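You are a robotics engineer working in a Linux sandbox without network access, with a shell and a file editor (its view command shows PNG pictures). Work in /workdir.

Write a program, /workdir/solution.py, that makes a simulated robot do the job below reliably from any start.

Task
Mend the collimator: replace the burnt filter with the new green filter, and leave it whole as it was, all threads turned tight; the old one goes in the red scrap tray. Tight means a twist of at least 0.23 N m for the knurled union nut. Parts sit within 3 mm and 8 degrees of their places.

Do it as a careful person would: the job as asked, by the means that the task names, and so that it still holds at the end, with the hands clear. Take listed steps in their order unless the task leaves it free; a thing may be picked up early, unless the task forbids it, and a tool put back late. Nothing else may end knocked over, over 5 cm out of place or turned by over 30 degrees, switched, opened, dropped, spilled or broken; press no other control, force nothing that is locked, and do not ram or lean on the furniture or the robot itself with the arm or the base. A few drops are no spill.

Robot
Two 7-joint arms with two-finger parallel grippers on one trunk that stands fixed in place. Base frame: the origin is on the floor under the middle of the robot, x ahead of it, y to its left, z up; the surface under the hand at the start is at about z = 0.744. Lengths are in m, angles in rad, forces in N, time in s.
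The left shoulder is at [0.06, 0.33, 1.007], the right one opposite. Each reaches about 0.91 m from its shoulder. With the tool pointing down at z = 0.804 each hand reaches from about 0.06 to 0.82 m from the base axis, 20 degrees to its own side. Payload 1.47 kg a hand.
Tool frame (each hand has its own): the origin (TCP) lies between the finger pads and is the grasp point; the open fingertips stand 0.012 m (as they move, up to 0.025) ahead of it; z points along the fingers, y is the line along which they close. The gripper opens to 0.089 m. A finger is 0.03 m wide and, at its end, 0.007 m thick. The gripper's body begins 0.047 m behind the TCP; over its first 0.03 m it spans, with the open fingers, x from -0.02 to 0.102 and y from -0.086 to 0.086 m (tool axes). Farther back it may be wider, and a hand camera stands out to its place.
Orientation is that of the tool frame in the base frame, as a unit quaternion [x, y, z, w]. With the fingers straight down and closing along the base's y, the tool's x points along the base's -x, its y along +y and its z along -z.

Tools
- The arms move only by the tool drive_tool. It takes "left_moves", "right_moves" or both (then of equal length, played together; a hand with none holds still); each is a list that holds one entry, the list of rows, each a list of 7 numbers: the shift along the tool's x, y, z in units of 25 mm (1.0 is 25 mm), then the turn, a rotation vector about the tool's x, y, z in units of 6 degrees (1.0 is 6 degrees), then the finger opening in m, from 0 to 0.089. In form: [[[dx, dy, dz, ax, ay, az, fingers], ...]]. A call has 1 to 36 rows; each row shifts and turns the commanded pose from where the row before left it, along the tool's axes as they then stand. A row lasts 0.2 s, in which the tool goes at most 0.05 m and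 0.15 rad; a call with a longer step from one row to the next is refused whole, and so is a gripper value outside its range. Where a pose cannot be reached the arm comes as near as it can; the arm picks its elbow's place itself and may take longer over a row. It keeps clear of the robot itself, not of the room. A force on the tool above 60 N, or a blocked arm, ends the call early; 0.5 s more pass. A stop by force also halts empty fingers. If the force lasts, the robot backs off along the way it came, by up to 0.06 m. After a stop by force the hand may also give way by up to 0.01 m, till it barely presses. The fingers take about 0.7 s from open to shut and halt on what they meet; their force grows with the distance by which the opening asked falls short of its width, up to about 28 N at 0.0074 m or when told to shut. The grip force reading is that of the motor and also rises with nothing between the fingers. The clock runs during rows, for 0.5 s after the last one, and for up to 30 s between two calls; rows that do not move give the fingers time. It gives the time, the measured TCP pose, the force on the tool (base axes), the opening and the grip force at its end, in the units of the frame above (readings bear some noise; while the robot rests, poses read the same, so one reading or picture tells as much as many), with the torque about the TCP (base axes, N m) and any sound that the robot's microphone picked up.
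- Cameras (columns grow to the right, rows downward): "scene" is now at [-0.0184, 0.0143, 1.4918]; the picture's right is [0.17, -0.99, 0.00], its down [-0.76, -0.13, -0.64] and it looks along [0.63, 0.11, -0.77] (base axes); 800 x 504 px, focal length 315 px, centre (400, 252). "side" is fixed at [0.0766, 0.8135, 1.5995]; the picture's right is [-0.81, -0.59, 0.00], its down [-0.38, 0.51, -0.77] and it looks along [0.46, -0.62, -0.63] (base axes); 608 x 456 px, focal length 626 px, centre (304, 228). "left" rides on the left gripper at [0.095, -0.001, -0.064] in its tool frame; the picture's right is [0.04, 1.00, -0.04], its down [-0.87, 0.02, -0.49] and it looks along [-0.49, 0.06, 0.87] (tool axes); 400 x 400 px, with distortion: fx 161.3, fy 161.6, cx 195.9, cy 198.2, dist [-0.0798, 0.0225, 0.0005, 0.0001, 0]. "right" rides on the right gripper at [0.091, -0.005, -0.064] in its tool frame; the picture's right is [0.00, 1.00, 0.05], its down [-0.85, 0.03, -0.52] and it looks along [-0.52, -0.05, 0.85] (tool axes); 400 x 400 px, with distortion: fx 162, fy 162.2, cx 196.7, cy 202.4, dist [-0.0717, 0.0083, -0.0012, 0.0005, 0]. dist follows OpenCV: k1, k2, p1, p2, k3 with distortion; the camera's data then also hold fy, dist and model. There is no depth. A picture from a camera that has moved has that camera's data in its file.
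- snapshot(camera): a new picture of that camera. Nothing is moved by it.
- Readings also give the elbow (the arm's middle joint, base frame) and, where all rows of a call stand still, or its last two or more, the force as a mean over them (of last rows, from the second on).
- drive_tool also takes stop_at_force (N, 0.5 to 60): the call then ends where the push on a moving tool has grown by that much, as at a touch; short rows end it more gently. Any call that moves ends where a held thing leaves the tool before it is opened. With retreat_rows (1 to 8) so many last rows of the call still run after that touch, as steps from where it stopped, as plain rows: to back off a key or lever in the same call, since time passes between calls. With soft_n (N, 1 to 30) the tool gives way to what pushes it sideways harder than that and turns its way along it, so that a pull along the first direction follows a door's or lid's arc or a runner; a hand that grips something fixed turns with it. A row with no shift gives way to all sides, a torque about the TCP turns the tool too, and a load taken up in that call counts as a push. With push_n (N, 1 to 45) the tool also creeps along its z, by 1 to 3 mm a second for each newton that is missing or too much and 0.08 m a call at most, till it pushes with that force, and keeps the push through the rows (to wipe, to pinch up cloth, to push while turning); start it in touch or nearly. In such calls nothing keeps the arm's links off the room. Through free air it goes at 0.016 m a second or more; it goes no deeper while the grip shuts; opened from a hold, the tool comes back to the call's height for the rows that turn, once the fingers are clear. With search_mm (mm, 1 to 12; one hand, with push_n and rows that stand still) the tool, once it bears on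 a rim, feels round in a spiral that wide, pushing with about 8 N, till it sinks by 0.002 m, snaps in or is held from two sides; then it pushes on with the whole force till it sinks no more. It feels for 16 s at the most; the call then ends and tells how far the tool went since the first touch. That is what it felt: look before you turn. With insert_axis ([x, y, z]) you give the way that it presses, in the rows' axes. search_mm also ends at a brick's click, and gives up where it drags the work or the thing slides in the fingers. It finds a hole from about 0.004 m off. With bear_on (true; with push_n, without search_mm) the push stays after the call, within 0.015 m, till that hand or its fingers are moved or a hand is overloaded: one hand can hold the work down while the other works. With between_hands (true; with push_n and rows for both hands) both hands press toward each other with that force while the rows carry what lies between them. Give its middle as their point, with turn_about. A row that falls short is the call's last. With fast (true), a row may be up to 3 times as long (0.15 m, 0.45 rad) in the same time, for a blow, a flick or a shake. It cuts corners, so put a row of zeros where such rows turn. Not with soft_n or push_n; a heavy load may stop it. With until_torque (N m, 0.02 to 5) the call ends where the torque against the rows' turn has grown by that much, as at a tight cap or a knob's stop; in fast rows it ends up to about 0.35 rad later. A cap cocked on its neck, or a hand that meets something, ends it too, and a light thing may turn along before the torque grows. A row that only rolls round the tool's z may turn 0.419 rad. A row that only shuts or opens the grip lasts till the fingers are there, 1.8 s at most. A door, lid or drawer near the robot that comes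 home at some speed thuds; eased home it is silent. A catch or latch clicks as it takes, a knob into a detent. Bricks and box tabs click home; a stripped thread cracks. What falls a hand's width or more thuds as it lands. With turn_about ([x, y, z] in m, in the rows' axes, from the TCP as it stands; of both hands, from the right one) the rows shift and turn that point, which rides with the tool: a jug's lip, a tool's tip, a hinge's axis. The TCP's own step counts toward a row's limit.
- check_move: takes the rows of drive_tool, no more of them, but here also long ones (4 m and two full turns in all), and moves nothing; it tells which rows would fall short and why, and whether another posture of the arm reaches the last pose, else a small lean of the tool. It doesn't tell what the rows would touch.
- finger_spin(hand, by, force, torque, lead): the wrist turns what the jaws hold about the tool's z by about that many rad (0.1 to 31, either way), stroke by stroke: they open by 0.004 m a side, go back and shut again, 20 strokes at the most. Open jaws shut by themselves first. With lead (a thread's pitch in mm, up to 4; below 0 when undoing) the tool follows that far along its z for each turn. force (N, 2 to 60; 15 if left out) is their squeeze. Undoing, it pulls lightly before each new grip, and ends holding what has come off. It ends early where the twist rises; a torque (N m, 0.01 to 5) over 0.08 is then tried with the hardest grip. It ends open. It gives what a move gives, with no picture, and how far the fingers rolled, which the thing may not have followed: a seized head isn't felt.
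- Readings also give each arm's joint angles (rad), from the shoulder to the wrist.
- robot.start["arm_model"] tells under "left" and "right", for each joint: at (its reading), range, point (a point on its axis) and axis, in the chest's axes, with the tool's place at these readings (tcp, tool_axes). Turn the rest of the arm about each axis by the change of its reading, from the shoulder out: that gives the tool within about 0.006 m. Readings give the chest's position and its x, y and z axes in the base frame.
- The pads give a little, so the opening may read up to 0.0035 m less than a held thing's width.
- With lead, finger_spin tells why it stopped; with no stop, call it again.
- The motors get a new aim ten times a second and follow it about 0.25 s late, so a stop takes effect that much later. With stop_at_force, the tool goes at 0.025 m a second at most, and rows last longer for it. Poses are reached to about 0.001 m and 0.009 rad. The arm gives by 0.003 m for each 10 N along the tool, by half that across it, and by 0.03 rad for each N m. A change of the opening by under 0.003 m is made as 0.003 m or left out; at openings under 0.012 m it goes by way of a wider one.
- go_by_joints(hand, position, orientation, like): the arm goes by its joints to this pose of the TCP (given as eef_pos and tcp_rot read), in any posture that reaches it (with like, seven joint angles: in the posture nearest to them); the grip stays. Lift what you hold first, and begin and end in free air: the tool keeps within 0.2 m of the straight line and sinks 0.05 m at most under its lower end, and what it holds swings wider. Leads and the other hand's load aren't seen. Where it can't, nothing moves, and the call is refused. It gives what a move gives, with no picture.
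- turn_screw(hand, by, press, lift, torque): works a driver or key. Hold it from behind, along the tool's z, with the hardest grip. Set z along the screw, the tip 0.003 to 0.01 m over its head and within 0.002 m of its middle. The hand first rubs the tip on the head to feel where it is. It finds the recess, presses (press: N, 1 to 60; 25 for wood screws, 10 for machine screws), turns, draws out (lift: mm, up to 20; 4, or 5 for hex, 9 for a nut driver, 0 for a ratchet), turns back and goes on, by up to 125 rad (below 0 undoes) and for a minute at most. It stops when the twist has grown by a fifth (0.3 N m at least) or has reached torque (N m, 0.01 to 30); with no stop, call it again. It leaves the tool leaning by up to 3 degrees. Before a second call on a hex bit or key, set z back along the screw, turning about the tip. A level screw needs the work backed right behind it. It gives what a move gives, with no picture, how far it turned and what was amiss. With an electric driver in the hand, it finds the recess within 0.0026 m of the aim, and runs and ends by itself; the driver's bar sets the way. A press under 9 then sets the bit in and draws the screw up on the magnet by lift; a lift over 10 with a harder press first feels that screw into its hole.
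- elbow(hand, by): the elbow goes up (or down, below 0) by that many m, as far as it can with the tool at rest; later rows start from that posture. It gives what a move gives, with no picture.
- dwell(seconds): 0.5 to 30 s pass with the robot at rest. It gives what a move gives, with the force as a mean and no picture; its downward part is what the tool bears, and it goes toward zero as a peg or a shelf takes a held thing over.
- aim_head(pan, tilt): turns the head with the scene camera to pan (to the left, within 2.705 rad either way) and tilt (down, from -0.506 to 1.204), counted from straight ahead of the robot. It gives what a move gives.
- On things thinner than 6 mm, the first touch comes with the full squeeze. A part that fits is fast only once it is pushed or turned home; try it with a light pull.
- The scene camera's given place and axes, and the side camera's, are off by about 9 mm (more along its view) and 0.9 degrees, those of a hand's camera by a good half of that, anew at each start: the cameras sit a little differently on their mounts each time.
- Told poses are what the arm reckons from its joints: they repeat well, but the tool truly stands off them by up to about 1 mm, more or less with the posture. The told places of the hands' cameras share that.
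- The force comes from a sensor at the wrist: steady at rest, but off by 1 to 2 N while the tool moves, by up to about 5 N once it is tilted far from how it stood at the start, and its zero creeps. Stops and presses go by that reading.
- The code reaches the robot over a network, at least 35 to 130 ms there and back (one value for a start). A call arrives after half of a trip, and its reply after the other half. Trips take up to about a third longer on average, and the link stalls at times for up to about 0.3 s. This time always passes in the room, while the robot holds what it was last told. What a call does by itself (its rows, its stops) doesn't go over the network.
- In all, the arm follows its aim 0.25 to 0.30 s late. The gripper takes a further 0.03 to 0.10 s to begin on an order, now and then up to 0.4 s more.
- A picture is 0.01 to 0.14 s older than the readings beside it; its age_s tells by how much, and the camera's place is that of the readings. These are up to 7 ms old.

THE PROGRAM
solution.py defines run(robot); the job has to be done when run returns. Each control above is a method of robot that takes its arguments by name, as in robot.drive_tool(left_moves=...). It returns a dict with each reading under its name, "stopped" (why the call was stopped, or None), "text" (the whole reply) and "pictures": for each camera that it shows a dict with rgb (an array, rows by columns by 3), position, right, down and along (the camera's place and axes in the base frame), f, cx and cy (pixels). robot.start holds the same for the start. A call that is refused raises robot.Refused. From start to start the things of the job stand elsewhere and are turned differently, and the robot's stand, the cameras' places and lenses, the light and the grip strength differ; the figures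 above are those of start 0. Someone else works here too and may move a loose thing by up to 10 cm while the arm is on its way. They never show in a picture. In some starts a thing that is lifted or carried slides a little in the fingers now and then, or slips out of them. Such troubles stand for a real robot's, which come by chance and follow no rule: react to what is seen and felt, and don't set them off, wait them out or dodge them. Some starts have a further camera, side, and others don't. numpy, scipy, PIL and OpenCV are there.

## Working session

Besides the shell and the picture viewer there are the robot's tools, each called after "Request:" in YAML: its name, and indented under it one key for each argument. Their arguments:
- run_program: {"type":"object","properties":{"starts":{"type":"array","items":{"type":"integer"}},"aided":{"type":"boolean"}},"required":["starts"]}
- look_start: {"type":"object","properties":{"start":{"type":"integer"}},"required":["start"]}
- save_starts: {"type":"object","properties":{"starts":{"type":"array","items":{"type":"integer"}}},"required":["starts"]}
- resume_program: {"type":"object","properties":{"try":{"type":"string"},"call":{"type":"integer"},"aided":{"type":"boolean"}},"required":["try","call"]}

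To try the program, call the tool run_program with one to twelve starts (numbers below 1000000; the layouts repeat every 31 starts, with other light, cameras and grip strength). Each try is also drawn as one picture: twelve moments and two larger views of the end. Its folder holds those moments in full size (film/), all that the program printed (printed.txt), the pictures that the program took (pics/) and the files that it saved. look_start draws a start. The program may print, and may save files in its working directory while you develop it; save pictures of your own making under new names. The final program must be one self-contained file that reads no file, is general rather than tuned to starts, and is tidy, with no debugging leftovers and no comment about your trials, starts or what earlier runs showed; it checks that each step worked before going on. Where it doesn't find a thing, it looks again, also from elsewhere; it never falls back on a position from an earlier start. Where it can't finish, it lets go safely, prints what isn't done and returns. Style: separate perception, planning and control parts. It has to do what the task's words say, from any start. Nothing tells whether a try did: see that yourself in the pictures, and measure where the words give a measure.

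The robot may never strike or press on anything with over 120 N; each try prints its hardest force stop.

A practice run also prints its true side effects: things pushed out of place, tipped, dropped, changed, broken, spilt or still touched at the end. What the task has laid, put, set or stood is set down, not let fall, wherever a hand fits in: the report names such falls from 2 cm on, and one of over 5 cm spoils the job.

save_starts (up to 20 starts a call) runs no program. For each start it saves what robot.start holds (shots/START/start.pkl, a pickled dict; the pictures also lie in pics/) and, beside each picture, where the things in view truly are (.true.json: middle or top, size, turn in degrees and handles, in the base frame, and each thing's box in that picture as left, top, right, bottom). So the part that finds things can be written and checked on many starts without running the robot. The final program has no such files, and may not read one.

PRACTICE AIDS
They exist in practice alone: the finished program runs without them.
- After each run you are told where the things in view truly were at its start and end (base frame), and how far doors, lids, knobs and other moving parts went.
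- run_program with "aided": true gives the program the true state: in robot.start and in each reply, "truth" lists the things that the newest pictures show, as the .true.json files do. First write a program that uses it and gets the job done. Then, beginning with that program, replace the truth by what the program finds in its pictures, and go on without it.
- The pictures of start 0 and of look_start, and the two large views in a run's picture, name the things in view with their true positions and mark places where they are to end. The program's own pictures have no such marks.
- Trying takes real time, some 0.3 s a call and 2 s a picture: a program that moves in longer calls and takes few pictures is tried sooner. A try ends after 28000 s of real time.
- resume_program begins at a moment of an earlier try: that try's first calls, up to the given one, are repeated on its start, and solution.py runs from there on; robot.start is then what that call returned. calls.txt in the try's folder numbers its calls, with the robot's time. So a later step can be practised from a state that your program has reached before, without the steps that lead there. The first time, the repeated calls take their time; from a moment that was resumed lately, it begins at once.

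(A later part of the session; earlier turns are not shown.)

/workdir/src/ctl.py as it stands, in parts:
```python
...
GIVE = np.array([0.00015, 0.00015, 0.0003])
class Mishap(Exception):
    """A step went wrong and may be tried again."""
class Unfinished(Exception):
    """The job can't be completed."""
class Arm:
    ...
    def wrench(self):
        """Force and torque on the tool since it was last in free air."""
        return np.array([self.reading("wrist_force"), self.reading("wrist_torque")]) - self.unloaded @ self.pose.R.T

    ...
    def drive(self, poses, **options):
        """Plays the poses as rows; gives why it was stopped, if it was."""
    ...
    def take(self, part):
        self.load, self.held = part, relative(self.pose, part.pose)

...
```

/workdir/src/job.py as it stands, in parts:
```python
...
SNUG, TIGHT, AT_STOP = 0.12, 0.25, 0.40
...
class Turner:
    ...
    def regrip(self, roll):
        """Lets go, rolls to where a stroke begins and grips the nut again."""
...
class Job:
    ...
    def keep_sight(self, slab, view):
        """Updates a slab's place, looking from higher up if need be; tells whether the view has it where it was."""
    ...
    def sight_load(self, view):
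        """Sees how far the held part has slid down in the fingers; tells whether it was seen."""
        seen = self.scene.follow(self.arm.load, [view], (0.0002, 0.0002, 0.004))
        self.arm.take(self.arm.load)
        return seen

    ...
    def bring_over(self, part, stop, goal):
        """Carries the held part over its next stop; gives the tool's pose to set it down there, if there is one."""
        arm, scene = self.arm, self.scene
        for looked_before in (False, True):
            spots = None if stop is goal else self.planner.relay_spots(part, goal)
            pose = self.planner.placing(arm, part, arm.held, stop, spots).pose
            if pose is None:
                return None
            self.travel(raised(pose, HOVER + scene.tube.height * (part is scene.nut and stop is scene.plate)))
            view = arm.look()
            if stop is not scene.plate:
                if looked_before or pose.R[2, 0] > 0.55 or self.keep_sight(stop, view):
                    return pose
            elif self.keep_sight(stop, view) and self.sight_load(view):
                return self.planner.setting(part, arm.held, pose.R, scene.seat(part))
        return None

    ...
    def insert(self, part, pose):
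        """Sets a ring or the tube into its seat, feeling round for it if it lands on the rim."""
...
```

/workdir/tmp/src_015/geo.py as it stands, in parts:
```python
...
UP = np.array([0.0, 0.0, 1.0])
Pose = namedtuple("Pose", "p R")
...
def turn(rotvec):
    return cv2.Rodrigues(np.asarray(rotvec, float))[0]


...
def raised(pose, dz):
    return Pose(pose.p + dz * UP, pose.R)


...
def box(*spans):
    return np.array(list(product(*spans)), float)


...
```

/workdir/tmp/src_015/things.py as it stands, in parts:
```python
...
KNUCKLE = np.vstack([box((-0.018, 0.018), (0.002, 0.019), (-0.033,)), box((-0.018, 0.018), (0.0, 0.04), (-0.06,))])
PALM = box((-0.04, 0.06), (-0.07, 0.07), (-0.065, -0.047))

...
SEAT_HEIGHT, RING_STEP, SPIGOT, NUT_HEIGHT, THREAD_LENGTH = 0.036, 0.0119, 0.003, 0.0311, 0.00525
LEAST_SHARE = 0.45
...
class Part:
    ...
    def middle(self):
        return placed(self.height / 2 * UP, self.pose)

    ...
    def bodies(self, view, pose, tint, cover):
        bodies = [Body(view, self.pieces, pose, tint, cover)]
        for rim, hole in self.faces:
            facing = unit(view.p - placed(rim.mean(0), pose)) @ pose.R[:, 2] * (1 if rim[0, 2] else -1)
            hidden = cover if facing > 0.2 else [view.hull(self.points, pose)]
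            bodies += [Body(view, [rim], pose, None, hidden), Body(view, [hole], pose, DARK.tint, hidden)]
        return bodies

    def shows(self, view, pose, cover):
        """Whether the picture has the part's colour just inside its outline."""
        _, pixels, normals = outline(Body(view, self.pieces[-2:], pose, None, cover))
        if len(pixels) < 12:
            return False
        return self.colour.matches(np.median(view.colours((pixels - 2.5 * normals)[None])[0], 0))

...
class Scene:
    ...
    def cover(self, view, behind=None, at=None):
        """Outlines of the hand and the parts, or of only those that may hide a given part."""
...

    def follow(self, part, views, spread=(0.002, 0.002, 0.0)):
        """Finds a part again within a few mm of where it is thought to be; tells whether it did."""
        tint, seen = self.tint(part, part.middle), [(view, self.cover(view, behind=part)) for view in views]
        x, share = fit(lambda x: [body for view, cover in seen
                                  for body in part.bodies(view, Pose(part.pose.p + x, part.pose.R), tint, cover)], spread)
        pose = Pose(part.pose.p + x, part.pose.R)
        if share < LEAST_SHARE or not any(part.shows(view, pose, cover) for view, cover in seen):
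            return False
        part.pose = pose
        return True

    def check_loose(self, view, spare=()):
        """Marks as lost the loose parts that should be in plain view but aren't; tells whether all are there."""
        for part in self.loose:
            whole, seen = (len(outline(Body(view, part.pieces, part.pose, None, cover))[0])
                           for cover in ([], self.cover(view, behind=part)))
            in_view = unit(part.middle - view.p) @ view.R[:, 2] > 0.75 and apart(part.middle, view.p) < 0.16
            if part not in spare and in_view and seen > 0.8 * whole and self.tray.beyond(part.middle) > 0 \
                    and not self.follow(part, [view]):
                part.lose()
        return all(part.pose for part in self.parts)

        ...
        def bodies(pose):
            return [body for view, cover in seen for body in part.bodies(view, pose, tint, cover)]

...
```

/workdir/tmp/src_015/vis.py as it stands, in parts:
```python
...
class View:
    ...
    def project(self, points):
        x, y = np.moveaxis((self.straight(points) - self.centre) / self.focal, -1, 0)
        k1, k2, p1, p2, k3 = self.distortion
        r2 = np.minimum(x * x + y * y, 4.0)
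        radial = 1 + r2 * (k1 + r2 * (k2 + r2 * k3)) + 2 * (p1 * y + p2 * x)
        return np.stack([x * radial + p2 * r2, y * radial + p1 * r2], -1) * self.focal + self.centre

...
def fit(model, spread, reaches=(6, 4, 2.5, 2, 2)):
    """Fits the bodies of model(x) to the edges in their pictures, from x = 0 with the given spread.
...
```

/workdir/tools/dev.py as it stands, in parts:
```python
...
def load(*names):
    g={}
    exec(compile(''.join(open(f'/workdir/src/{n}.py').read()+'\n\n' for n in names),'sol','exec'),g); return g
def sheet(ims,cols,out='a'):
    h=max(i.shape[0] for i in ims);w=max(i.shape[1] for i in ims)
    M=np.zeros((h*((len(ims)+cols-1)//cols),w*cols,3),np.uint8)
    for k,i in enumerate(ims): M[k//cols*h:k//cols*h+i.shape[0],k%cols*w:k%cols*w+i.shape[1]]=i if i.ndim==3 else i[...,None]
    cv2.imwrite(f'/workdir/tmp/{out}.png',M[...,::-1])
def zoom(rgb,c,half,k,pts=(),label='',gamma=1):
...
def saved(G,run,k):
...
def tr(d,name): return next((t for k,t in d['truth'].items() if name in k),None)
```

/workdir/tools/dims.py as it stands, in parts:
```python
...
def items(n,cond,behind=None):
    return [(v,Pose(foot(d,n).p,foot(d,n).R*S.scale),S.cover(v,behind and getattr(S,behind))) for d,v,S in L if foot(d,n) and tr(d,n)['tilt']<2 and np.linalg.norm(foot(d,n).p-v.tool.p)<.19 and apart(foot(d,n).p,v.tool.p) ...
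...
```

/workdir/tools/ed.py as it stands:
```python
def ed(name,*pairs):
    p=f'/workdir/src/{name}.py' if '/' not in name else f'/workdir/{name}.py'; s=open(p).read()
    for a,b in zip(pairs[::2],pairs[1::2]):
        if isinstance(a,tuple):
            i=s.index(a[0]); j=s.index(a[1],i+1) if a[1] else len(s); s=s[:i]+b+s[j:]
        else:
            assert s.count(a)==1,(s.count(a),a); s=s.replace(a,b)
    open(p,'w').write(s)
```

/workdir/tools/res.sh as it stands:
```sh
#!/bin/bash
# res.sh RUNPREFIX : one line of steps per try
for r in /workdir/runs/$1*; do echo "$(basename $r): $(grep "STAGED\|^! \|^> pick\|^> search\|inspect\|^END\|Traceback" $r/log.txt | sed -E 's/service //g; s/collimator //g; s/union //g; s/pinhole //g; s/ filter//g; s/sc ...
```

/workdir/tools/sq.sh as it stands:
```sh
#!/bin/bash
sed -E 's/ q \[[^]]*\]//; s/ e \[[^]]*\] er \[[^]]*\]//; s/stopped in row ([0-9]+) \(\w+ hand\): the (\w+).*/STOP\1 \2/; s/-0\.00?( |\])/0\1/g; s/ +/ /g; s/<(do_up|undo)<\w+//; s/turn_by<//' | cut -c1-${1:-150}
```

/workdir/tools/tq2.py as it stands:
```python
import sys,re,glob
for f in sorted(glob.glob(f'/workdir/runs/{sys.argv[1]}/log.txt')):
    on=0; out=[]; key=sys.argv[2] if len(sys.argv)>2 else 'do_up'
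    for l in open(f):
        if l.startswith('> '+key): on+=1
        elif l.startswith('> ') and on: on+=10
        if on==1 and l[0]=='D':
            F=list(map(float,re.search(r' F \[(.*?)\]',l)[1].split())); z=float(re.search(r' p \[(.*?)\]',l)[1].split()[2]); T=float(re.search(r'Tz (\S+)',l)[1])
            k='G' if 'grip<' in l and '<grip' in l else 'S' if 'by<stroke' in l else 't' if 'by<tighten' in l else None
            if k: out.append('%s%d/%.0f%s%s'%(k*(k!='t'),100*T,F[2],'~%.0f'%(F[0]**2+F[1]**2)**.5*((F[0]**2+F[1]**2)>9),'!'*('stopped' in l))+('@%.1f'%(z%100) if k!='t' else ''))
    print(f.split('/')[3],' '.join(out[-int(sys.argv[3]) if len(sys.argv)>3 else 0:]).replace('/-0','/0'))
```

```bash
cd /workdir && cp tmp/src_015/ctl.py src/ctl.py && cp tmp/src_015/job.py src/job.py && PYTHONPATH=tools python3 - <<'E'
from ed import ed
ed('job',
'''TIGHT = 0.40
''','''SNUG, TIGHT, AT_STOP = 0.11, 0.25, 0.40
HOLD_DOWN = 20.0
SEATED_RISE = 0.35 * THREAD_LENGTH
''',
'''    def pose(self, roll):
''','''    @property
    def twist(self):
        return self.arm.wrench[1, 2]

    def pose(self, roll):
''',
'''limit + np.sign(angle) * self.arm.wrench[1, 2]))
                   for _ in range(count))
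''','''limit + np.sign(angle) * self.twist))
                   for _ in range(count))

    def nudge(self, angle, press):
        """Turns the nut a little, and shifts the aim toward bearing straight down on it with that force."""
        arm, swing = self.arm, turn(angle * UP)
        lever = arm.pose.p - self.nut.pose.p
        shift = swing @ lever - lever + 1.4 * GIVE * np.clip(arm.wrench[0] - press * UP, -9, 9)
        arm.drive([Pose(arm.aim.p + shift, swing @ arm.aim.R)])

    def bear_down(self, angles):
        """Turns the nut in steps, pressing so that the stand stays put, but less as the pads slide; yields the twists."""
        height = self.arm.pose.p[2]
        for angle in angles:
            self.nudge(angle, HOLD_DOWN * np.clip(1 - (height - self.arm.pose.p[2]) / 0.004, 0, 1))
            yield self.twist

    def ease_off(self):
        for _ in range(10):
            if np.linalg.norm(self.arm.wrench[0]) > 2:
                self.nudge(0, -1)
''',
'''        for _ in range(int(8 * np.pi / self.span) + 2):
            self.regrip(-self.span)
''','''        for count in range(int(8 * np.pi / self.span) + 2):
            self.regrip(-self.span)
            if not count and self.scene.nut_rise < SEATED_RISE:
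                self.loosen()
''',
'''    def undo(self):
''','''    def loosen(self):
        for count, twist in enumerate(self.bear_down([0] * 4 + [0.08] * 11)):
            if count > 5 and twist > -0.07:
                break
        self.ease_off()

    def undo(self):
''',
'nut_rise > 0.3 * THREAD_LENGTH','nut_rise > SEATED_RISE',
('        raise Mishap("the union nut doesn\'t come tight")','# ======================================================================================================================\n# Control: the job'),
'''        raise Mishap("the union nut doesn't take its thread")

    def tighten(self):
        """Turns on in small steps, to the nut's stop or till something gives; tells false if the nut still runs freely."""
        if self.roll < 0.7 - self.span:
            self.regrip(self.span)
        twists = []
        for twist in self.bear_down([-0.03] * 28):
            twists.append(twist)
            if twist > AT_STOP or sum(twists) > 4.2 or len(twists) > 4 and max(twists[-4:]) < 0.07:
                break
        self.ease_off()
        borne = twists[-1] if twists[-1] > AT_STOP else np.median(twists[-5:])
        if SNUG < borne < TIGHT:
            raise Unfinished("something slips before the union nut is tight")
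        return borne >= TIGHT


''')
E
sed -i "s/'t' if 'by<tighten' in l else None/'t' if 'bear_down' in l else 'e' if 'ease_off' in l else None/" tools/tq2.py
grep -n "doesn't go into" runs/017_start19/log.txt | head -1; awk '/^> pick collimator tube \/ service stand/{n++} n>=1&&n<=3' runs/017_start19/log.txt | tools/sq.sh 140 | grep -v "^D.*go<travel" | head -70
```

```text
329:! deliver: Mishap("the collimator tube doesn't go into its seat")
> pick collimator tube / service stand
V49 call233 sight<reach_round
 S follow collimator tube True share 0.95 moved [-0. 0.3 0. ] err [-0.9 0.8 -0. ] lean 0/0
 S follow union nut True share 0.67 moved [-0.6 0.5 0. ] err [-0.6 0.9 -0.1] lean 0/0
D234 t414 l go<reach_round n2 p [496.8 271.7 833.7] roll -0.02 tilt 0.34 F [-0.1 -0.5 -0.1] Tz 0.04 w 30.1 
D235 t417 l feel<reach_round n10 p [496.1 272.1 786.8] roll 0.16 tilt 0.34 F [ 0.4 -0.1 0.3] Tz 0.02 w 30.1 
D236 t418 l jaws<grip n1 p [496.1 271.7 786.9] roll 0.16 tilt 0.34 F [ 0.3 -1.2 0.7] Tz 0.03 w 12.5 
V50 call237 lift
 S follow collimator tube False share 0.42 moved [0. 0. 0.] err [-0.9 -0. -0. ] lean 0/0
D238 t420 l feel<lift n5 p [496. 271.8 807.1] roll 0.07 tilt 0.34 F [ 0.6 -0.1 -0.3] Tz 0.01 w 12.5 
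> deliver collimator tube / service stand / service stand
V51 call240 bring_over
 S track service stand True share 0.99 moved [-0. -0.1 0. ] err [0.6 0.9 0.6] yaw -92.0
 S follow collimator tube True share 0.46 moved [ 0. -0.1 -10.4] err [-0.8 -0.1 10. ] lean 0/2
D241 t426 l feel<touch_down<insert n6 p [724.8 73.5 857.4] roll -1.27 tilt 0.35 F [-0.8 -1. 1.8] Tz -0.03 w 12.5 
D242 t428 l feel<touch_down<insert n19 p [725.2 73.8 857.1] roll -1.27 tilt 0.34 F [ 0. -0.5 0.4] Tz -0.03 w 12.5 STOP6 force
D243 t430 l feel<touch_down<insert n19 p [724.6 74. 857.1] roll -1.27 tilt 0.34 F [-0.1 -0.4 0.1] Tz -0.03 w 12.5 STOP6 force
< over_seat 9.08
V52 call244 insert
 S follow collimator tube True share 0.64 moved [ 0. -0. -0.9] err [ 0.5 -0.2 8.9] lean 0/0
< over_seat 8.21
< over_seat 8.21
! deliver: Mishap("the collimator tube doesn't go into its seat")
> back_off 
D245 t431 l feel<back_off n3 p [724.6 73. 866.9] roll -1.27 tilt 0.34 F [ 0.1 -0.5 -0.9] Tz -0.05 w 12.5 
> deliver collimator tube / service board / service board
V53 call247 bring_over<back_off
 S track service board True share 0.99 moved [-0.4 0.3 0. ] err [-0.9 0.2 0.6] yaw -83.0
D248 t437 l feel<touch_down<set_down<back_off n9 p [630.9 189.3 807. ] roll -0.40 tilt 0.34 F [ 0.1 -0.2 -0.4] Tz 0.01 w 12.5 
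D249 t438 l feel<touch_down<set_down<back_off n19 p [631. 189.3 807. ] roll -0.40 tilt 0.34 F [ 0.2 -0.2 0. ] Tz 0.00 w 12.5 STOP3 force
D250 t439 l feel<touch_down<set_down<back_off n19 p [631. 189.2 807. ] roll -0.40 tilt 0.34 F [ 0.3 -0.2 0.2] Tz 0.01 w 12.5 STOP4 force
D251 t440 l jaws<release<set_down<back_off n1 p [630.9 189.2 807. ] roll -0.40 tilt 0.34 F [ 0.1 -0.1 -0.2] Tz 0.01 w 30.4 
D252 t442 l go<set_down<back_off n3 p [630.8 189.4 846.8] roll -0.40 tilt 0.34 F [-0.1 0. -0.2] Tz 0.00 w 30.7 
V54 call253 set_down<back_off
 S follow collimator tube True share 0.99 moved [-1.4 1.1 0. ] err [-0. 0.9 -0. ] lean 0/0
> take_stock 
V55 call255 look_round<take_stock
V56 call257 look_round<take_stock
V57 call259 look_round<take_stock
 S track service stand True share 0.99 moved [-0.9 0.2 0. ] err [-0.4 1.1 0.6] yaw -92.0
 S follow pinhole disc True share 0.98 moved [ 0.3 -0.1 1.4] err [-0.1 0. 1.3] lean 0/0
V58 call261 overlook<take_stock
 S follow collimator tube True share 0.96 moved [ 0.2 -1. 0. ] err [ 0.2 -0.1 -0. ] lean 0/0
 S follow union nut True share 0.73 moved [-0.6 0.1 0. ] err [-1.1 1. -0.1] lean 0/0
> pick pinhole disc / service board
V59 call263 sight<reach_round
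 S track service stand True share 0.99 moved [0.6 0.7 0. ] err [0.2 1.8 0.6] yaw -92.0
D264 t457 l go<reach_round n2 p [724.3 70.8 846.6] roll -1.37 tilt 0.34 F [ 0.4 -0.3 -0.5] Tz -0.05 w 43.5 
D265 t459 l feel<reach_round n7 p [724.6 71.6 814.6] roll -1.39 tilt 0.34 F [ 0.1 -0.1 -0.4] Tz -0.03 w 43.5 
D266 t460 l jaws<grip n1 p [724.4 71.5 814.6] roll -1.39 tilt 0.34 F [ 0.1 -0.2 -0.3] Tz -0.04 w 25.3 
V60 call267 lift
 S follow pinhole disc True share 0.96 moved [ 0. -0.5 0. ] err [ 0.4 1.3 -0.1] lean 0/0
D268 t462 l feel<lift n5 p [724.2 71.6 835.3] roll -1.38 tilt 0.34 F [ 0.1 -0.2 -0.8] Tz -0.04 w 25.3 
> deliver pinhole disc / service board / service board
V61 call270 bring_over
 S track service board True share 0.99 moved [-0.7 -0.5 0. ] err [-1.5 -0.3 0.6] yaw -83.0
D271 t468 l feel<touch_down<set_down n8 p [510.9 171.8 782.9] roll -0.11 tilt 0.34 F [-0.3 -0.3 -0.7] Tz 0.03 w 25.3 
D272 t471 l feel<touch_down<set_down n18 p [511.2 171.7 775.7] roll -0.12 tilt 0.34 F [ 0.3 -0.5 0. ] Tz 0.03 w 25.3 STOP10 force
D273 t472 l jaws<release<set_down n1 p [511.2 171.7 775.7] roll -0.12 tilt 0.34 F [ 0.2 -0.4 0.1] Tz 0.03 w 43.2 
D274 t473 l go<set_down n3 p [511.3 171.7 816.2] roll -0.07 tilt 0.34 F [-0.3 -0.6 0.1] Tz 0.04 w 43.2 
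V62 call275 set_down
 S follow pinhole disc True share 0.94 moved [ 0.4 -0.2 0. ] err [-1.3 0.8 -0.1] lean 0/0
> pick pinhole disc / service stand
V63 call277 sight<reach_round
 S follow pinhole disc True share 0.92 moved [0.2 0.1 0. ] err [-1.1 0.9 -0.1] lean 0/0
 S follow union nut True share 0.75 moved [ 1.2 -0.9 0. ] err [ 0.1 0.1 -0.1] lean 0/0
D278 t476 l go<reach_round n2 p [511.9 171.2 807.3] roll -0.07 tilt 0.34 F [ 0.2 -0.3 -0.3] Tz 0.02 w 43.2 
D279 t478 l feel<reach_round n7 p [512.1 171.1 775.5] roll -0.11 tilt 0.34 F [-0.3 -0.3 0. ] Tz 0.03 w 43.2 
D280 t479 l jaws<grip n1 p [512.2 170.9 775.6] roll -0.11 tilt 0.34 F [-0.4 -0.4 0. ] Tz 0.03 w 25.3 
V64 call281 lift
```

```bash
cd /workdir && awk '/^> pick collimator tube \/ service stand/{n++} n==2||n==3||n>=28' runs/017_start19/log.txt | tools/sq.sh 170 | grep -v "follow union\|^V.*look_\|track \|touch_down\|jaws<\|feel<lift\|go<reach\|go<set_d\|^V" | cut -c1-130 | head -48
```

```text
> pick collimator tube / service stand
D291 t496 l go<travel<reach_round n8 p [630.4 189.6 840.9] roll -0.57 tilt 0.34 F [-0.3 0. 0. ] Tz 0.01 w 30.1 
 S follow collimator tube True share 0.99 moved [-0.3 0.8 0. ] err [-0.1 0.7 -0. ] lean 0/0
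D294 t500 l feel<reach_round n10 p [629.9 190.5 786.5] roll -0.63 tilt 0.34 F [-0.2 -0.4 -0.6] Tz 0.04 w 30.1 
 S follow collimator tube False share 0.42 moved [0. 0. 0.] err [-1.1 0.8 -0. ] lean 0/0
> deliver collimator tube / service stand / service stand
D298 t506 l go<travel<bring_over n15 p [724.8 73.9 877.2] roll -1.37 tilt 0.35 F [-0.2 -0.7 -1.4] Tz -0.03 w 12.5 
 S follow collimator tube False share 0.42 moved [0. 0. 0.] err [-0.2 1. 0.8] lean 0/0
D300 t508 l go<travel<bring_over n2 p [724.5 74.1 877. ] roll -1.37 tilt 0.35 F [-0.2 -0.4 -1.4] Tz -0.02 w 12.5 
 S follow collimator tube False share 0.42 moved [0. 0. 0.] err [-0.5 1.2 0.6] lean 0/0
> deliver collimator tube / service board / service stand
D302 t511 l go<travel<bring_over n15 p [630.5 188.5 826.3] roll -0.58 tilt 0.34 F [-0.2 -0.6 -1.2] Tz 0.04 w 12.5 
 S follow collimator tube True share 0.99 moved [0.2 0.1 0. ] err [-0.8 0.5 -0. ] lean 0/0
> pick collimator tube / service stand
D309 t520 l go<travel<reach_round n4 p [630.9 188.9 841.1] roll -0.56 tilt 0.34 F [-0.1 -0.3 -0.2] Tz 0.02 w 30.4 
 S follow collimator tube True share 0.98 moved [ 0.2 -0. 0. ] err [-0.6 0.5 -0. ] lean 0/0
D312 t524 l feel<reach_round n10 p [630.1 189.1 786.1] roll -0.61 tilt 0.34 F [ 0. -0.3 -0.6] Tz 0.02 w 30.4 
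 S follow collimator tube False share 0.37 moved [0. 0. 0.] err [-0.6 0.5 -0. ] lean 0/0
> deliver collimator tube / service stand / service stand
D316 t530 l go<travel<bring_over n15 p [724.1 73.5 876.6] roll -1.35 tilt 0.34 F [ 0. -0.5 -1.3] Tz -0.03 w 12.5 
 S follow collimator tube False share 0.42 moved [0. 0. 0.] err [0.1 0.6 0.7] lean 0/0
D318 t532 l go<travel<bring_over n2 p [724.3 73.7 876.7] roll -1.35 tilt 0.34 F [-0.2 -0.4 -1.3] Tz -0.03 w 12.5 
 S follow collimator tube False share 0.42 moved [0. 0. 0.] err [0.3 0.8 0.8] lean 0/0
> deliver collimator tube / service board / service stand
D320 t535 l go<travel<bring_over n15 p [630.8 190.2 826. ] roll -0.58 tilt 0.34 F [-0.1 -0.1 -1.1] Tz 0.01 w 12.5 
 S follow collimator tube True share 0.99 moved [ 0.2 -0. 0. ] err [-0.3 1. -0. ] lean 0/0
> pick collimator tube / service stand
D767 t1143 l go<travel<reach_round n4 p [632.4 189.8 841.6] roll -0.47 tilt 0.34 F [ 0. -0.7 -0.1] Tz 0.04 w 30.4 
 S follow collimator tube True share 0.98 moved [-0.1 0.2 0. ] err [-0.8 0.6 -0. ] lean 0/0
D770 t1146 l feel<reach_round n10 p [632.7 190.1 786.6] roll -0.49 tilt 0.34 F [-0.1 -0.6 -0.3] Tz 0.04 w 30.4 
 S follow collimator tube False share 0.37 moved [0. 0. 0.] err [-0.7 0.8 -0. ] lean 0/0
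> deliver collimator tube / service stand / service stand
D774 t1151 l go<travel<bring_over n15 p [635.6 187.3 877.1] roll -0.49 tilt 0.34 F [ 0. -0.9 -0.5] Tz 0.05 w 0.0 STOP5 held
! deliver: Mishap('the collimator tube slipped out')
> back_off 
D776 t1153 l feel<back_off n3 p [636. 186.9 887.5] roll -0.48 tilt 0.34 F [ 0.2 -0.7 -0.3] Tz 0.04 w 17.9 
> take_stock 
D777 t1155 l go<travel<look_round<take_stock n5 p [715.2 72.4 888. ] roll 0.01 tilt 0.30 F [ 0.1 -0.5 0. ] Tz 0.04 w 70.1 
D779 t1157 l go<travel<look_round<take_stock n9 p [700.5 78.7 888. ] roll -1.69 tilt 0 F [ 0.2 -0.4 -0.5] Tz 0.01 w 70.1 
D781 t1161 l go<travel<look_round<take_stock n14 p [700.8 78.4 888.4] roll 1.72 tilt 0 F [ 0.2 -0.3 -0.3] Tz 0.01 w 70.1 
 S follow pinhole disc True share 0.99 moved [ 0.6 -0.2 1.5] err [-0.5 0.4 1.4] lean 0/0
D783 t1164 l go<travel<overlook<take_stock n10 p [538.8 235.1 895.8] roll 0.01 tilt 0.45 F [ 0.4 -0.7 -0.1] Tz 0.07 w 88.8 
> search collimator tube
D785 t1166 l go<travel<overlook<likely_spots<search n4 p [610.6 192.2 894.4] roll -0.05 tilt 0.44 F [ 0.1 -0.7 -0.1] Tz 0.07 w 88.
D787 t1167 l go<travel<look_round<search n5 p [630.4 231.9 860.6] roll -0.06 tilt 0.30 F [ 0.2 -0.6 -0.1] Tz 0.05 w 70.1 
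D789 t1169 l go<travel<look_round<search n5 p [521.1 251. 861.1] roll 0 tilt 0.60 F [-0.2 -0.8 0. ] Tz 0.11 w 70.1 
D791 t1171 l go<travel<look_round<search n8 p [640.4 230.6 860.8] roll -1.45 tilt 0 F [ 0.1 -0.1 0.3] Tz 0.00 w 70.1 
 S inspect collimator tube True share 0.90 moved None err [-0.2 1.8 -0.2] lean 100/101
```

```bash
cd /workdir && cat tools/show.py; cat tools/dev.py; python3 tools/show.py 017_start19:50:tube:80 017_start19:51:tube:80 017_start19:52:tube:80 017_start19:69:tube:80
```

```text
"""show.py run:v[:thing[:half]] ... -> tmp/a.png ; outlines of the program's estimate"""
import sys; sys.path.insert(0,'/workdir/tools')
from dev import *
G=load('geo','vis','things'); ims=[]
for a in sys.argv[1:]:
    f=a.split(':'); d,v,S=saved(G,f[0] if '_' in f[0] else None,int(f[1])); pts=[]; c=(200,200); h=200
    if len(f)>2:
        t=[t for t in S.parts+S.slabs if f[2] in t.name][0]; T=tr(d,t.name); h=int(f[3]) if len(f)>3 else 50
        c=v.project(np.array(T['centre'])) if h<200 else c
        if t.pose and len(f)<5:
            B=t.bodies(v,t.pose,None,v.hand()) if t in S.parts else [t.body(v,t.pose,t.size,S.cover(v))]
            pts=[(G['outline'](b)[1][::3],(255,0,255)) for b in B]
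    ims.append(zoom(d['u8'],c,h,150/h,pts,a[4:],gamma=.8))
sheet(ims,min(4,len(ims)))
import pickle,glob,sys,numpy as np,cv2
np.set_printoptions(precision=2,suppress=True,linewidth=200)
def load(*names):
    g={}
    exec(compile(''.join(open(f'/workdir/src/{n}.py').read()+'\n\n' for n in names),'sol','exec'),g); return g
def sheet(ims,cols,out='a'):
    h=max(i.shape[0] for i in ims);w=max(i.shape[1] for i in ims)
    M=np.zeros((h*((len(ims)+cols-1)//cols),w*cols,3),np.uint8)
    for k,i in enumerate(ims): M[k//cols*h:k//cols*h+i.shape[0],k%cols*w:k%cols*w+i.shape[1]]=i if i.ndim==3 else i[...,None]
    cv2.imwrite(f'/workdir/tmp/{out}.png',M[...,::-1])
def zoom(rgb,c,half,k,pts=(),label='',gamma=1):
    hx,hy=half if hasattr(half,'__len__') else (half,half)
    A=np.array([[k,0,-(c[0]-hx)*k],[0,k,-(c[1]-hy)*k]],float)
    if gamma!=1: rgb=(255*(rgb/255.)**gamma).astype(np.uint8)
    im=cv2.warpAffine(rgb,A,(int(2*hx*k),int(2*hy*k)),flags=cv2.INTER_CUBIC)
    for P,col in pts:
        for p in np.reshape(P,(-1,2)):
            if np.isfinite(p).all(): cv2.circle(im,tuple(np.round((A[:,:2]@p+A[:,2])*16).astype(int)),12,col,-1,cv2.LINE_AA,4)
    cv2.putText(im,label,(2,11),0,0.4,(255,255,0))
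    return im
def saved(G,run,k):
    d=pickle.load(open(f'/workdir/runs/{run}/v{k:03d}.pkl' if isinstance(k,int) else k,'rb')); d['rgb']=cv2.imdecode(d['rgb'],1); rgb=d['rgb']
    v=G['View'](d,G['Pose'](d['tcp'],d['R']),d['w'],d['mount']); S=G['Scene'](); st=d['state']; S.table,S.scale,S.strangers,S.nut_rise=st['table'],st['scale'],st['strangers'],st.get('rise',0)
    for t in S.parts+S.slabs:
        p,sz=st['things'][t.name]; t.pose=p and G['Pose'](*p)
        if sz is not None: t.size=sz
        else: t.resize(S.scale)
    S.stack=[p for n in st['stack'] for p in S.parts if p.name==n]; d['u8']=rgb
    return d,v,S
def tr(d,name): return next((t for k,t in d['truth'].items() if name in k),None)
```

View /workdir/tmp/a.png

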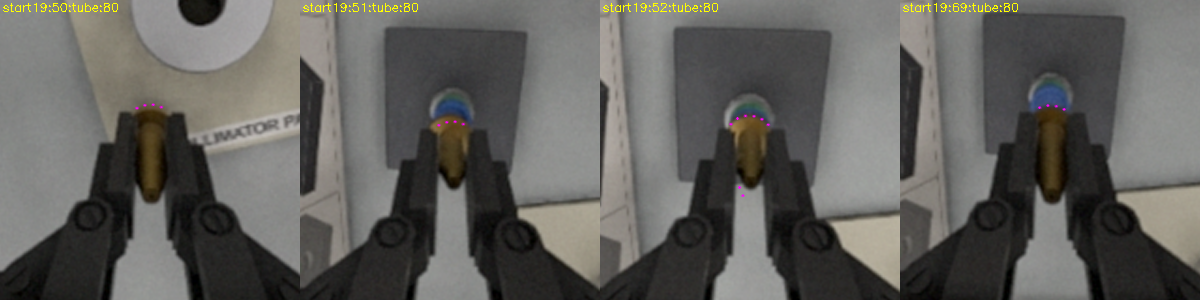

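```bash
cd /workdir && cat > tmp/m.py <<'E'
import sys; sys.path.insert(0,'/workdir/tools')
from dev import *
G=load('geo','vis','things'); ims=[]
for run,k in (('017_start19',50),('017_start29',2),('017_start26',3)):
    d,v,S=saved(G,run,k); pts=[]
    for x,col in ((0.06,(255,0,255)),(0.04,(0,255,0)),(0.02,(255,255,0))):
        P=np.array([[x,y,-0.047] for y in np.linspace(-.07,.07,40)]); pts.append((v.project(G['placed'](P,v.tool)),col))
    ims.append(zoom(d['u8'],(200,200),200,.9,pts,'f%d %s'%(v.focal[0],d['side']),gamma=.7))
sheet(ims,3)
E
python3 tmp/m.py
```

```text
(no output)
```

View /workdir/tmp/a.png

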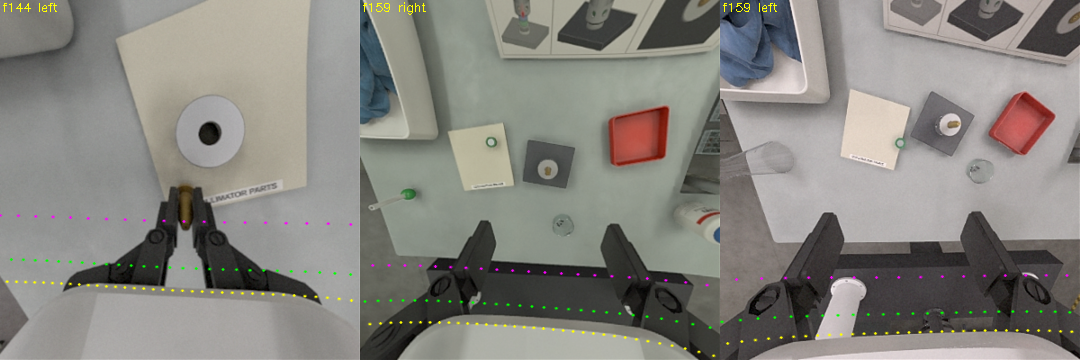

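```bash
cd /workdir && export OMP_NUM_THREADS=1 OPENBLAS_NUM_THREADS=1 && PYTHONPATH=tools python3 - <<'E'
from ed import ed
ed('things','PALM = box((-0.04, 0.06),','PALM = box((-0.04, 0.035),',
('    def follow(self','    def check_loose'),
'''    def follow(self, part, views, spread=(0.002, 0.002, 0.0), drops=(0,)):
        """Finds a part again within a few mm of where it is thought to be, or so far below; tells whether it did."""
        tint, seen = self.tint(part, part.middle), [(view, self.cover(view, behind=part)) for view in views]

        def fitted(drop):
            p, R = raised(part.pose, -drop)
            x, share = fit(lambda x: [body for view, cover in seen for body in part.bodies(view, Pose(p + x, R), tint, cover)],
                           spread)
            return share * any(part.shows(view, Pose(p + x, R), cover) for view, cover in seen) - 4 * drop, Pose(p + x, R)

        share, pose = max(map(fitted, drops), key=lambda entry: entry[0])
        if share > LEAST_SHARE:
            part.pose = pose
        return share > LEAST_SHARE

''')
ed('job','''        seen = self.scene.follow(self.arm.load, [view], (0.0002, 0.0002, 0.004))
        self.arm.take(self.arm.load)
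''','''        part = self.arm.load
        drops = np.arange(0, part.height - part.pinch + part.bite - 0.005, 0.007)
        seen = self.scene.follow(part, [view], (0.0002, 0.0002, 0.004), drops)
        self.arm.take(part)
''',
'''            elif self.keep_sight(stop, view) and self.sight_load(view):''','''            elif self.keep_sight(stop, view) and (self.sight_load(view) or looked_before):''')
E
cat > tools/t_held.py <<'E'
import sys; sys.path.insert(0,'/workdir/tools')
from dev import *
G=load('geo','vis','things'); res={}
for f in sorted(glob.glob(f'/workdir/runs/{sys.argv[1]}/v*.pkl')):
    d=pickle.load(open(f,'rb'))
    if not d['who'].startswith(('bring_over','insert')): continue
    run=f.split('/')[3]
    if run=='017_start19' and int(f[-7:-4])>75: continue
    d,v,S=saved(G,None,f)
    if G['apart'](v.tool.p,S.plate.pose.p)>.04: continue
    c=[p for p in S.loose if np.linalg.norm(p.middle-v.tool.p)<.06]
    if not c: continue
    p=c[0]; T=tr(d,p.name)
    if not T: continue
    z0=p.middle[2]-T['centre'][2]
    ok=S.follow(p,[v],(0.0002,0.0002,0.004),np.arange(0,p.height-p.pinch+p.bite-0.005,0.007))
    e=(p.middle-T['centre'])*1e3; res.setdefault(p.name,[]).append(e[2])
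    if not ok or abs(e[2])>1.5 or abs(z0)>.0025: print(run,f[-7:-4],p.name,ok,'slid %.1f'%(z0*1e3),e,T.get('tilt'))
for k,v in res.items(): print(k,len(v),'%.2f %.2f'%(np.mean(v),np.std(v)))
E
python3 tools/t_held.py '01[2-7]_*'
```

```text
012_start0 041 pinhole disc True slid 1.4 [0.58 0.64 1.82] 0
012_start2 041 collimator tube True slid 19.9 [-1.38  0.5  -1.21] 1
012_start2 046 collimator tube True slid 18.6 [-0.01  0.45  0.11] 0
012_start3 052 collimator tube True slid 2.7 [-1.23  0.44 -0.1 ] 0
012_start3 054 collimator tube True slid 2.3 [ 1.1  -0.12  1.78] 0
012_start5 061 collimator tube True slid 3.4 [ 0.11  0.7  -0.3 ] 0
012_start5 062 collimator tube True slid 3.4 [0.9  1.01 1.04] 0
012_start5 063 collimator tube True slid 2.9 [0.96 1.79 4.28] 0
012_start5 064 collimator tube True slid 2.6 [-0.23  1.29 -0.92] 1
012_start5 065 collimator tube True slid 2.7 [0.45 1.9  3.6 ] 1
012_start5 066 collimator tube True slid 3.5 [0.76 1.96 2.4 ] 1
012_start5 067 collimator tube True slid 2.6 [0.83 1.88 2.98] 1
015_start22 046 green filter True slid -1.0 [-1.35  2.   -1.72] 0
015_start26 109 union nut True slid 2.7 [-0.4   0.77 -0.55] 0
015_start28 044 green filter True slid -1.9 [ 0.78  3.78 -1.55] 0
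015_start28 048 pinhole disc True slid -3.2 [-0.24  3.54 -2.27] 1
015_start29 078 union nut True slid 3.2 [-0.55 -0.78 -0.21] 0
015_start30 068 green filter True slid -1.8 [-2.87  0.48 -1.7 ] 1
015_start30 073 pinhole disc True slid -1.3 [-3.11  1.19 -1.92] 0
017_start19 051 collimator tube True slid 20.4 [-0.83 -0.05  2.62] 2
017_start19 052 collimator tube True slid 9.8 [ 0.46 -0.22  2.49] 0
017_start29 220 union nut True slid 5.8 [-0.85  1.   -0.64] 0
017_start29 221 union nut True slid 5.4 [-0.66  1.23 -1.01] 0
green filter 29 -0.56 0.62
pinhole disc 31 -0.41 0.85
collimator tube 51 0.19 1.28
union nut 32 -0.26 0.65
```

```bash
cd /workdir && grep -B4 "met something on its way')" runs/017_start19/log.txt | grep "^D" | sed -E 's/ er \[[^]]*\]//; s/ +/ /g' | cut -c1-260; grep -B4 "fingers met" runs/017_start19/log.txt | tools/sq.sh; echo;  grep -B4 "fingers met\|jaws missed" runs/017_start29/log.txt | tools/sq.sh 130 | grep -v "go<reach\|follow union\|^--" | sed -n '1,8p;17,28p'
```

```text
D795 t1178 l go<reach_round n2 p [650. 239.1 810. ] e [ 2.5 -1. 6.7] roll -2.14 tilt 0.85 F [-0.6 -3.6 12.8] Tz -0.01 w 30.1 q [-0.4 0.9 0.4 1.5 0.5 1.2 -2.1] 
D796 t1179 l go<reach_round n2 p [649.6 239.5 808.9] e [ 2.1 -0.6 5.6] roll -2.15 tilt 0.85 F [ 0.9 -4.5 16.7] Tz -0.16 w 30.1 q [-0.4 0.9 0.4 1.5 0.5 1.2 -2.1] 
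D797 t1180 l go<reach_round n2 p [649.1 240.1 808.1] e [1.6 0. 4.8] roll -2.14 tilt 0.85 F [ 0.6 -4.9 19.9] Tz -0.15 w 30.1 q [-0.4 0.9 0.4 1.4 0.5 1.2 -2.1] 
D816 t1212 l go<travel<reach_round n10 p [649.3 234.5 820.1] e [ 2.8 -0.6 7. ] roll 0.85 tilt -0.56 F [-2.1 -0.7 9.5] Tz 0.14 w 30.1 q [ 0. 0.8 -0. 1.3 0.5 1.3 0.9] 
D817 t1213 l go<travel<reach_round n2 p [648.2 235.2 819. ] e [1.7 0.1 5.9] roll 0.84 tilt -0.55 F [ 0.1 -1.2 11.4] Tz -0.12 w 30.1 q [ 0. 0.8 -0. 1.3 0.5 1.3 0.8] 
D818 t1214 l go<travel<reach_round n2 p [647.9 235.3 817.6] e [1.4 0.2 4.5] roll 0.84 tilt -0.55 F [ 1. -1.1 12.9] Tz -0.18 w 30.1 q [ 0. 0.8 -0. 1.3 0.5 1.3 0.8] 
 S follow collimator tube True share 0.97 moved [ 0.1 -3.2 0. ] err [ 0.5 -1.6 -1.9] lean 101/101
 S follow union nut True share 0.73 moved [ 1.5 -1.1 0. ] err [-0.3 -0.1 -0.1] lean 0/0
D839 t1248 l go<reach_round n2 p [648. 230.1 807.2] roll 1.09 tilt -0.44 F [-0.1 -0.4 1.7] Tz -0.04 w 30.1 
D840 t1249 l feel<reach_round n7 p [647.6 230.3 806.4] roll 1.09 tilt -0.43 F [-0.1 -0.6 1.4] Tz -0.01 w 30.1 STOP3 force
! pick: Mishap('the fingers met something on the way to the collimator tube')

V45 call185 sight<reach_round
 S follow collimator tube True share 0.96 moved [ 0.5 -0.1 0. ] err [ 1.2 -0.3 0.1] lean 100/101
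D187 t338 r feel<reach_round n7 p [395.2 18.6 791.4] roll 2.46 tilt 0.90 F [-0.4 0.7 1.3] Tz 0.12 w 30.4 STOP6 force
! pick: Mishap('the fingers met something on the way to the collimator tube')
V54 call206 sight<reach_round
 S follow collimator tube True share 0.94 moved [-0. -0.3 0. ] err [ 0.6 -0.4 0.1] lean 101/101
D208 t381 r feel<reach_round n7 p [395. 17.5 791.5] roll 2.66 tilt 0.90 F [-0.1 0.6 1. ] Tz 0.12 w 30.0 STOP6 force
! pick: Mishap('the fingers met something on the way to the collimator tube')
V81 call271 sight<reach_round
 S follow collimator tube True share 1.00 moved [ 1. -0.3 0. ] err [ 1.6 -0.2 -1.7] lean 101/101
D273 t506 r feel<reach_round n7 p [391.1 17.5 794.3] roll 1.68 tilt 0.00 F [0. 0.8 0.6] Tz 0.01 w 30.0 STOP5 force
! pick: Mishap('the fingers met something on the way to the collimator tube')
D317 t588 l feel<reach_round n7 p [552.7 138.3 785.3] roll 0.02 tilt -0.45 F [-0.1 -0.4 0.5] Tz -0.05 w 30.8 
D318 t590 l jaws<grip n1 p [552.7 138.2 785.3] roll 0.02 tilt -0.45 F [ 0.1 -0.3 0.5] Tz -0.05 w 24.4 
D319 t591 l grip n2 p [552.7 138.2 785.3] roll 0.02 tilt -0.45 F [ 0.2 -0.4 0.5] Tz -0.05 w 24.4 
! pick: Mishap('the jaws missed the collimator tube')
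D343 t636 l feel<reach_round n7 p [552.4 138.1 785.5] roll 0.16 tilt -0.45 F [ 0.1 -0.3 0.1] Tz -0.03 w 30.4 
D344 t637 l jaws<grip n1 p [552.4 138.4 785.6] roll 0.16 tilt -0.45 F [0.3 0. 0.3] Tz -0.07 w 24.4 
D345 t638 l grip n2 p [552.4 138.3 785.6] roll 0.16 tilt -0.45 F [0.2 0.1 0.1] Tz -0.06 w 24.4 
! pick: Mishap('the jaws missed the collimator tube')
```

```bash
cd /workdir && grep -E "^V.*sight<reach" runs/017_start19/log.txt | tail -3; grep -B6 "^D317 " runs/017_start29/log.txt | tools/sq.sh 120;  awk '/^D273 /{f=1} /^D317 /{exit} f' runs/017_start29/log.txt | grep -v "^V\|track\|look_\|overl\|follow un" | tools/sq.sh 120 | tail -12; V=$(grep -E "^V.*sight<reach" runs/017_start19/log.txt | tail -2 | sed -E 's/^V([0-9]+).*/017_start19:\1/'); python3 tools/show.py $V 017_start29:45:tube:100 017_start29:$(grep -B6 "^D317 " runs/017_start29/log.txt | grep -oE "^V[0-9]+" | tail -1 | tr -d V):tube:70
```

```text
V223 call768 sight<reach_round
V233 call794 sight<reach_round
V250 call838 sight<reach_round
 S inspect collimator tube True share 0.91 moved None err [0.2 0. 0.6] lean 101/101
> pick collimator tube / service stand
D314 t585 l go<travel<reach_round n10 p [552.1 138.4 824.9] roll 0.01 tilt -0.45 F [ 0.3 -0.7 -0.1] Tz -0.05 w 30.8 
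V97 call315 sight<reach_round
 S follow collimator tube True share 0.99 moved [-0.6 0.1 0. ] err [-0.3 0.1 0.6] lean 101/101
D316 t586 l go<reach_round n2 p [551.7 138.5 817.4] roll 0.01 tilt -0.45 F [ 0.3 -0.4 0.5] Tz -0.04 w 30.8 
D317 t588 l feel<reach_round n7 p [552.7 138.3 785.3] roll 0.02 tilt -0.45 F [-0.1 -0.4 0.5] Tz -0.05 w 30.8 
D300 t556 r feel<touch_down<set_down n8 p [549.2 137.5 787.2] roll -0.07 tilt 0 F [ 0.1 0.9 -0.8] Tz 0.01 w 59.5 
D301 t560 r feel<touch_down<set_down n18 p [549.6 137.6 777. ] roll -0.08 tilt 0 F [0. 1.2 0.3] Tz 0.02 w 59.5 STOP14 fo
D302 t560 r jaws<release<set_down n1 p [549.6 137.5 777. ] roll -0.08 tilt 0 F [-0.1 1.1 0.2] Tz 0.01 w 77.2 
D303 t562 r go<set_down n3 p [549.6 137.4 817.4] roll -0.07 tilt 0.00 F [ 0. 0.9 -0.3] Tz 0.01 w 77.2 
> search collimator tube
D304 t564 r go<rest<use<likely_spots<search n9 p [ 504.3 94.3 1080.6] roll 0.02 tilt 0.00 F [-0.1 0.9 -0.1] Tz 0.00 w 77
J305 right [ 0.3 -0.6 -0.3 2.2 -0.2 1.6 -1. ] None
 S inspect collimator tube True share 0.91 moved None err [0.2 0. 0.6] lean 101/101
> pick collimator tube / service stand
D314 t585 l go<travel<reach_round n10 p [552.1 138.4 824.9] roll 0.01 tilt -0.45 F [ 0.3 -0.7 -0.1] Tz -0.05 w 30.8 
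 S follow collimator tube True share 0.99 moved [-0.6 0.1 0. ] err [-0.3 0.1 0.6] lean 101/101
D316 t586 l go<reach_round n2 p [551.7 138.5 817.4] roll 0.01 tilt -0.45 F [ 0.3 -0.4 0.5] Tz -0.04 w 30.8 
```

View /workdir/tmp/a.png

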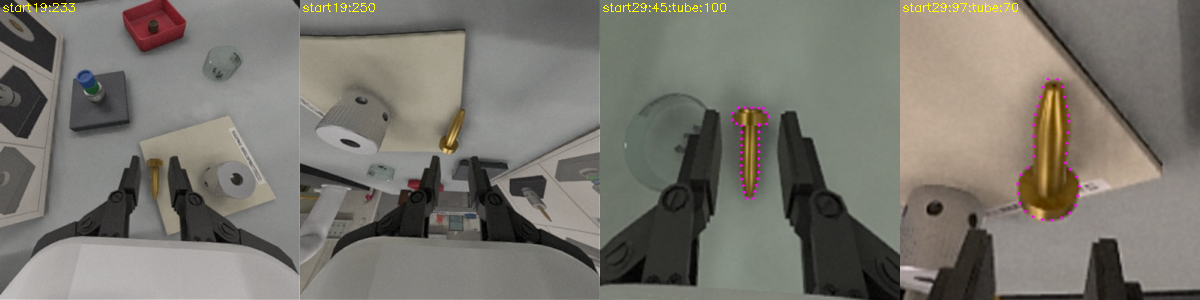

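```bash
cd /workdir && export OMP_NUM_THREADS=1 && cat > tmp/m.py <<'E'
import sys; sys.path.insert(0,'/workdir/tools')
from dev import *
G=load('geo','vis','things'); ims=[]
for run,k,k2 in (('017_start19',3,233),('017_start29',4,45)):
    d,v,S=saved(G,run,k); d2,v2,S2=saved(G,run,k2)
    pts=[(v.project(np.insert(S2.strangers,2,S2.table,1)),(255,0,255)),(v.project(np.array([G['at_level'](G['placed']([0,0,-z],v2.tool),S2.table) for z in np.arange(0,.3,.01)])),(0,255,0))]
    ims.append(zoom(d['u8'],(200,170),(200,150),1.2,pts,run,gamma=.9))
sheet(ims,3)
E
python3 tmp/m.py
```

```text
(no output)
```

View /workdir/tmp/a.png

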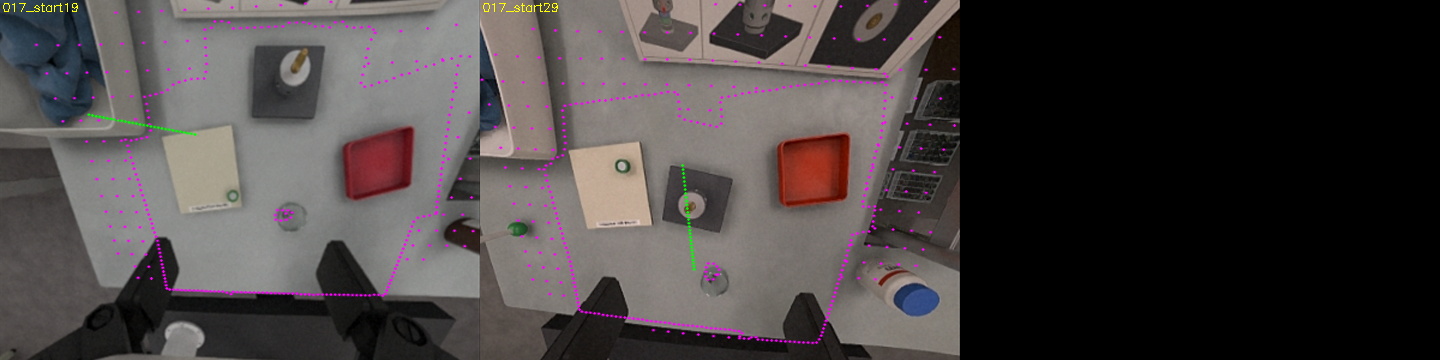

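```bash
cd /workdir && export OMP_NUM_THREADS=1 OPENBLAS_NUM_THREADS=1 && cat tools/t_right.py; tools/res.sh 017_start29 3000 | cut -c880-
```

```text
"""planner only: how many moves does it take to right a tumbled part"""
import sys,time; sys.path.insert(0,'/workdir/tools')
args=sys.argv[1:]; sys.argv[1:]=[]
from mock import *
from multiprocessing import Pool
G2=load('geo','vis','things','plan','ctl')
def one(a):
    n,name,seed=a; r=Robot(n); W=r.W; rng=np.random.default_rng(seed); arms=[G2['Arm'](r,s) for s in('right','left')]; P=Planner(W,arms); T=layout(n)
    W.bare_table[:]=(PLAN[...,0]<W.plate.pose.p[0]+.17)
    for k,t in T.items():
        if 'size' in t and not any(x.name in k for x in W.parts+W.slabs) and 'leaflet' not in k: W.bare_table&=apart(PLAN,np.array(t['centre'][:2]))>max(t['size'][:2])/2+.005
    part=[p for p in W.parts if name in p.name][0]; W.map_strangers([])
    while W.stack[-1] is not part:
        p=W.stack.pop(); p.pose=None; p.pose=Pose(P.spots(p,W.board)[0][1],np.eye(3))
    W.stack.pop()
    while True:
        m=W.plate.pose.p+(W.board.pose.p-W.plate.pose.p)*rng.uniform(.2,1)+rng.normal(size=3)*[.05,.05,0]; up=part is not W.tube and rng.random()<.25
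        part.pose=part.centred(m,-UP if up else toward(rng.uniform(0,6.3))); r.settle(part); pts=placed(part.points,part.pose)
        if W.float_height(part,part.pose)>-.001 and all(apart(pts,o.middle).min()>o.radius+.006 for o in W.parts if o is not part) and W.bare_table[apart(PLAN,m[:2])<.025].all(): break
    out='%d %s lv%.0f:'%(n,'UD' if up else '',(W.level(m)-W.table)*1e3); t0=time.time(); arm=arms[1]
    for k in range(5):
        W.map_strangers([]); t=P.transfer(part,W.plate,arm)
        if t is None: return out+' UNREACHABLE %s'%np.round(m,2)
        arm=t.arm; held=part.squeezed(relative(t.grasp,part.pose)); pose=P.placing(arm,part,held,t.goal,P.relay_spots(part,W.plate)).pose
        ob=P.obstacles([part]); u=min(clearance(q,part.gap(held)+JAW_ROOM,ob[1]) for q in (t.grasp,pose))
        part.pose=chained(pose,held); out+=' %s%s(%.2f>%.2f l%.0f u%.0f)'%(arm.side[0],'E'*int(part.gap(held)!=part.width),np.arcsin(t.grasp.R[2,0]),np.arcsin(pose.R[2,0]),np.degrees(lean_of(part.pose)),u*1e3); r.settle(part)
        if part.upright: return out+' t%.0f'%(time.time()-t0)
        P.shunned.append(pose)
    return out+' LOOP'
with Pool(2) as p: print('\n'.join(p.map(one,[(k%31,args[0],k) for k in range(int(args[1]))])))
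issed the tube')) ?tube [.86 100/100] tube>s tube>s !(tube slipped out')) ?tube [.99 0/0] tube>s !(tube slipped out')) ?tube [.98 0/0] tube>s nut>s !(nut slipped out')) ?nut [.80 0/0] nut>s nut>s !(nut doesn't take its thread")) !(nut doesn't take its thread")) nut>b nut>s !(nut doesn't take its thread")) !(nut doesn't take its thread")) nut>b nut>s 3608
```

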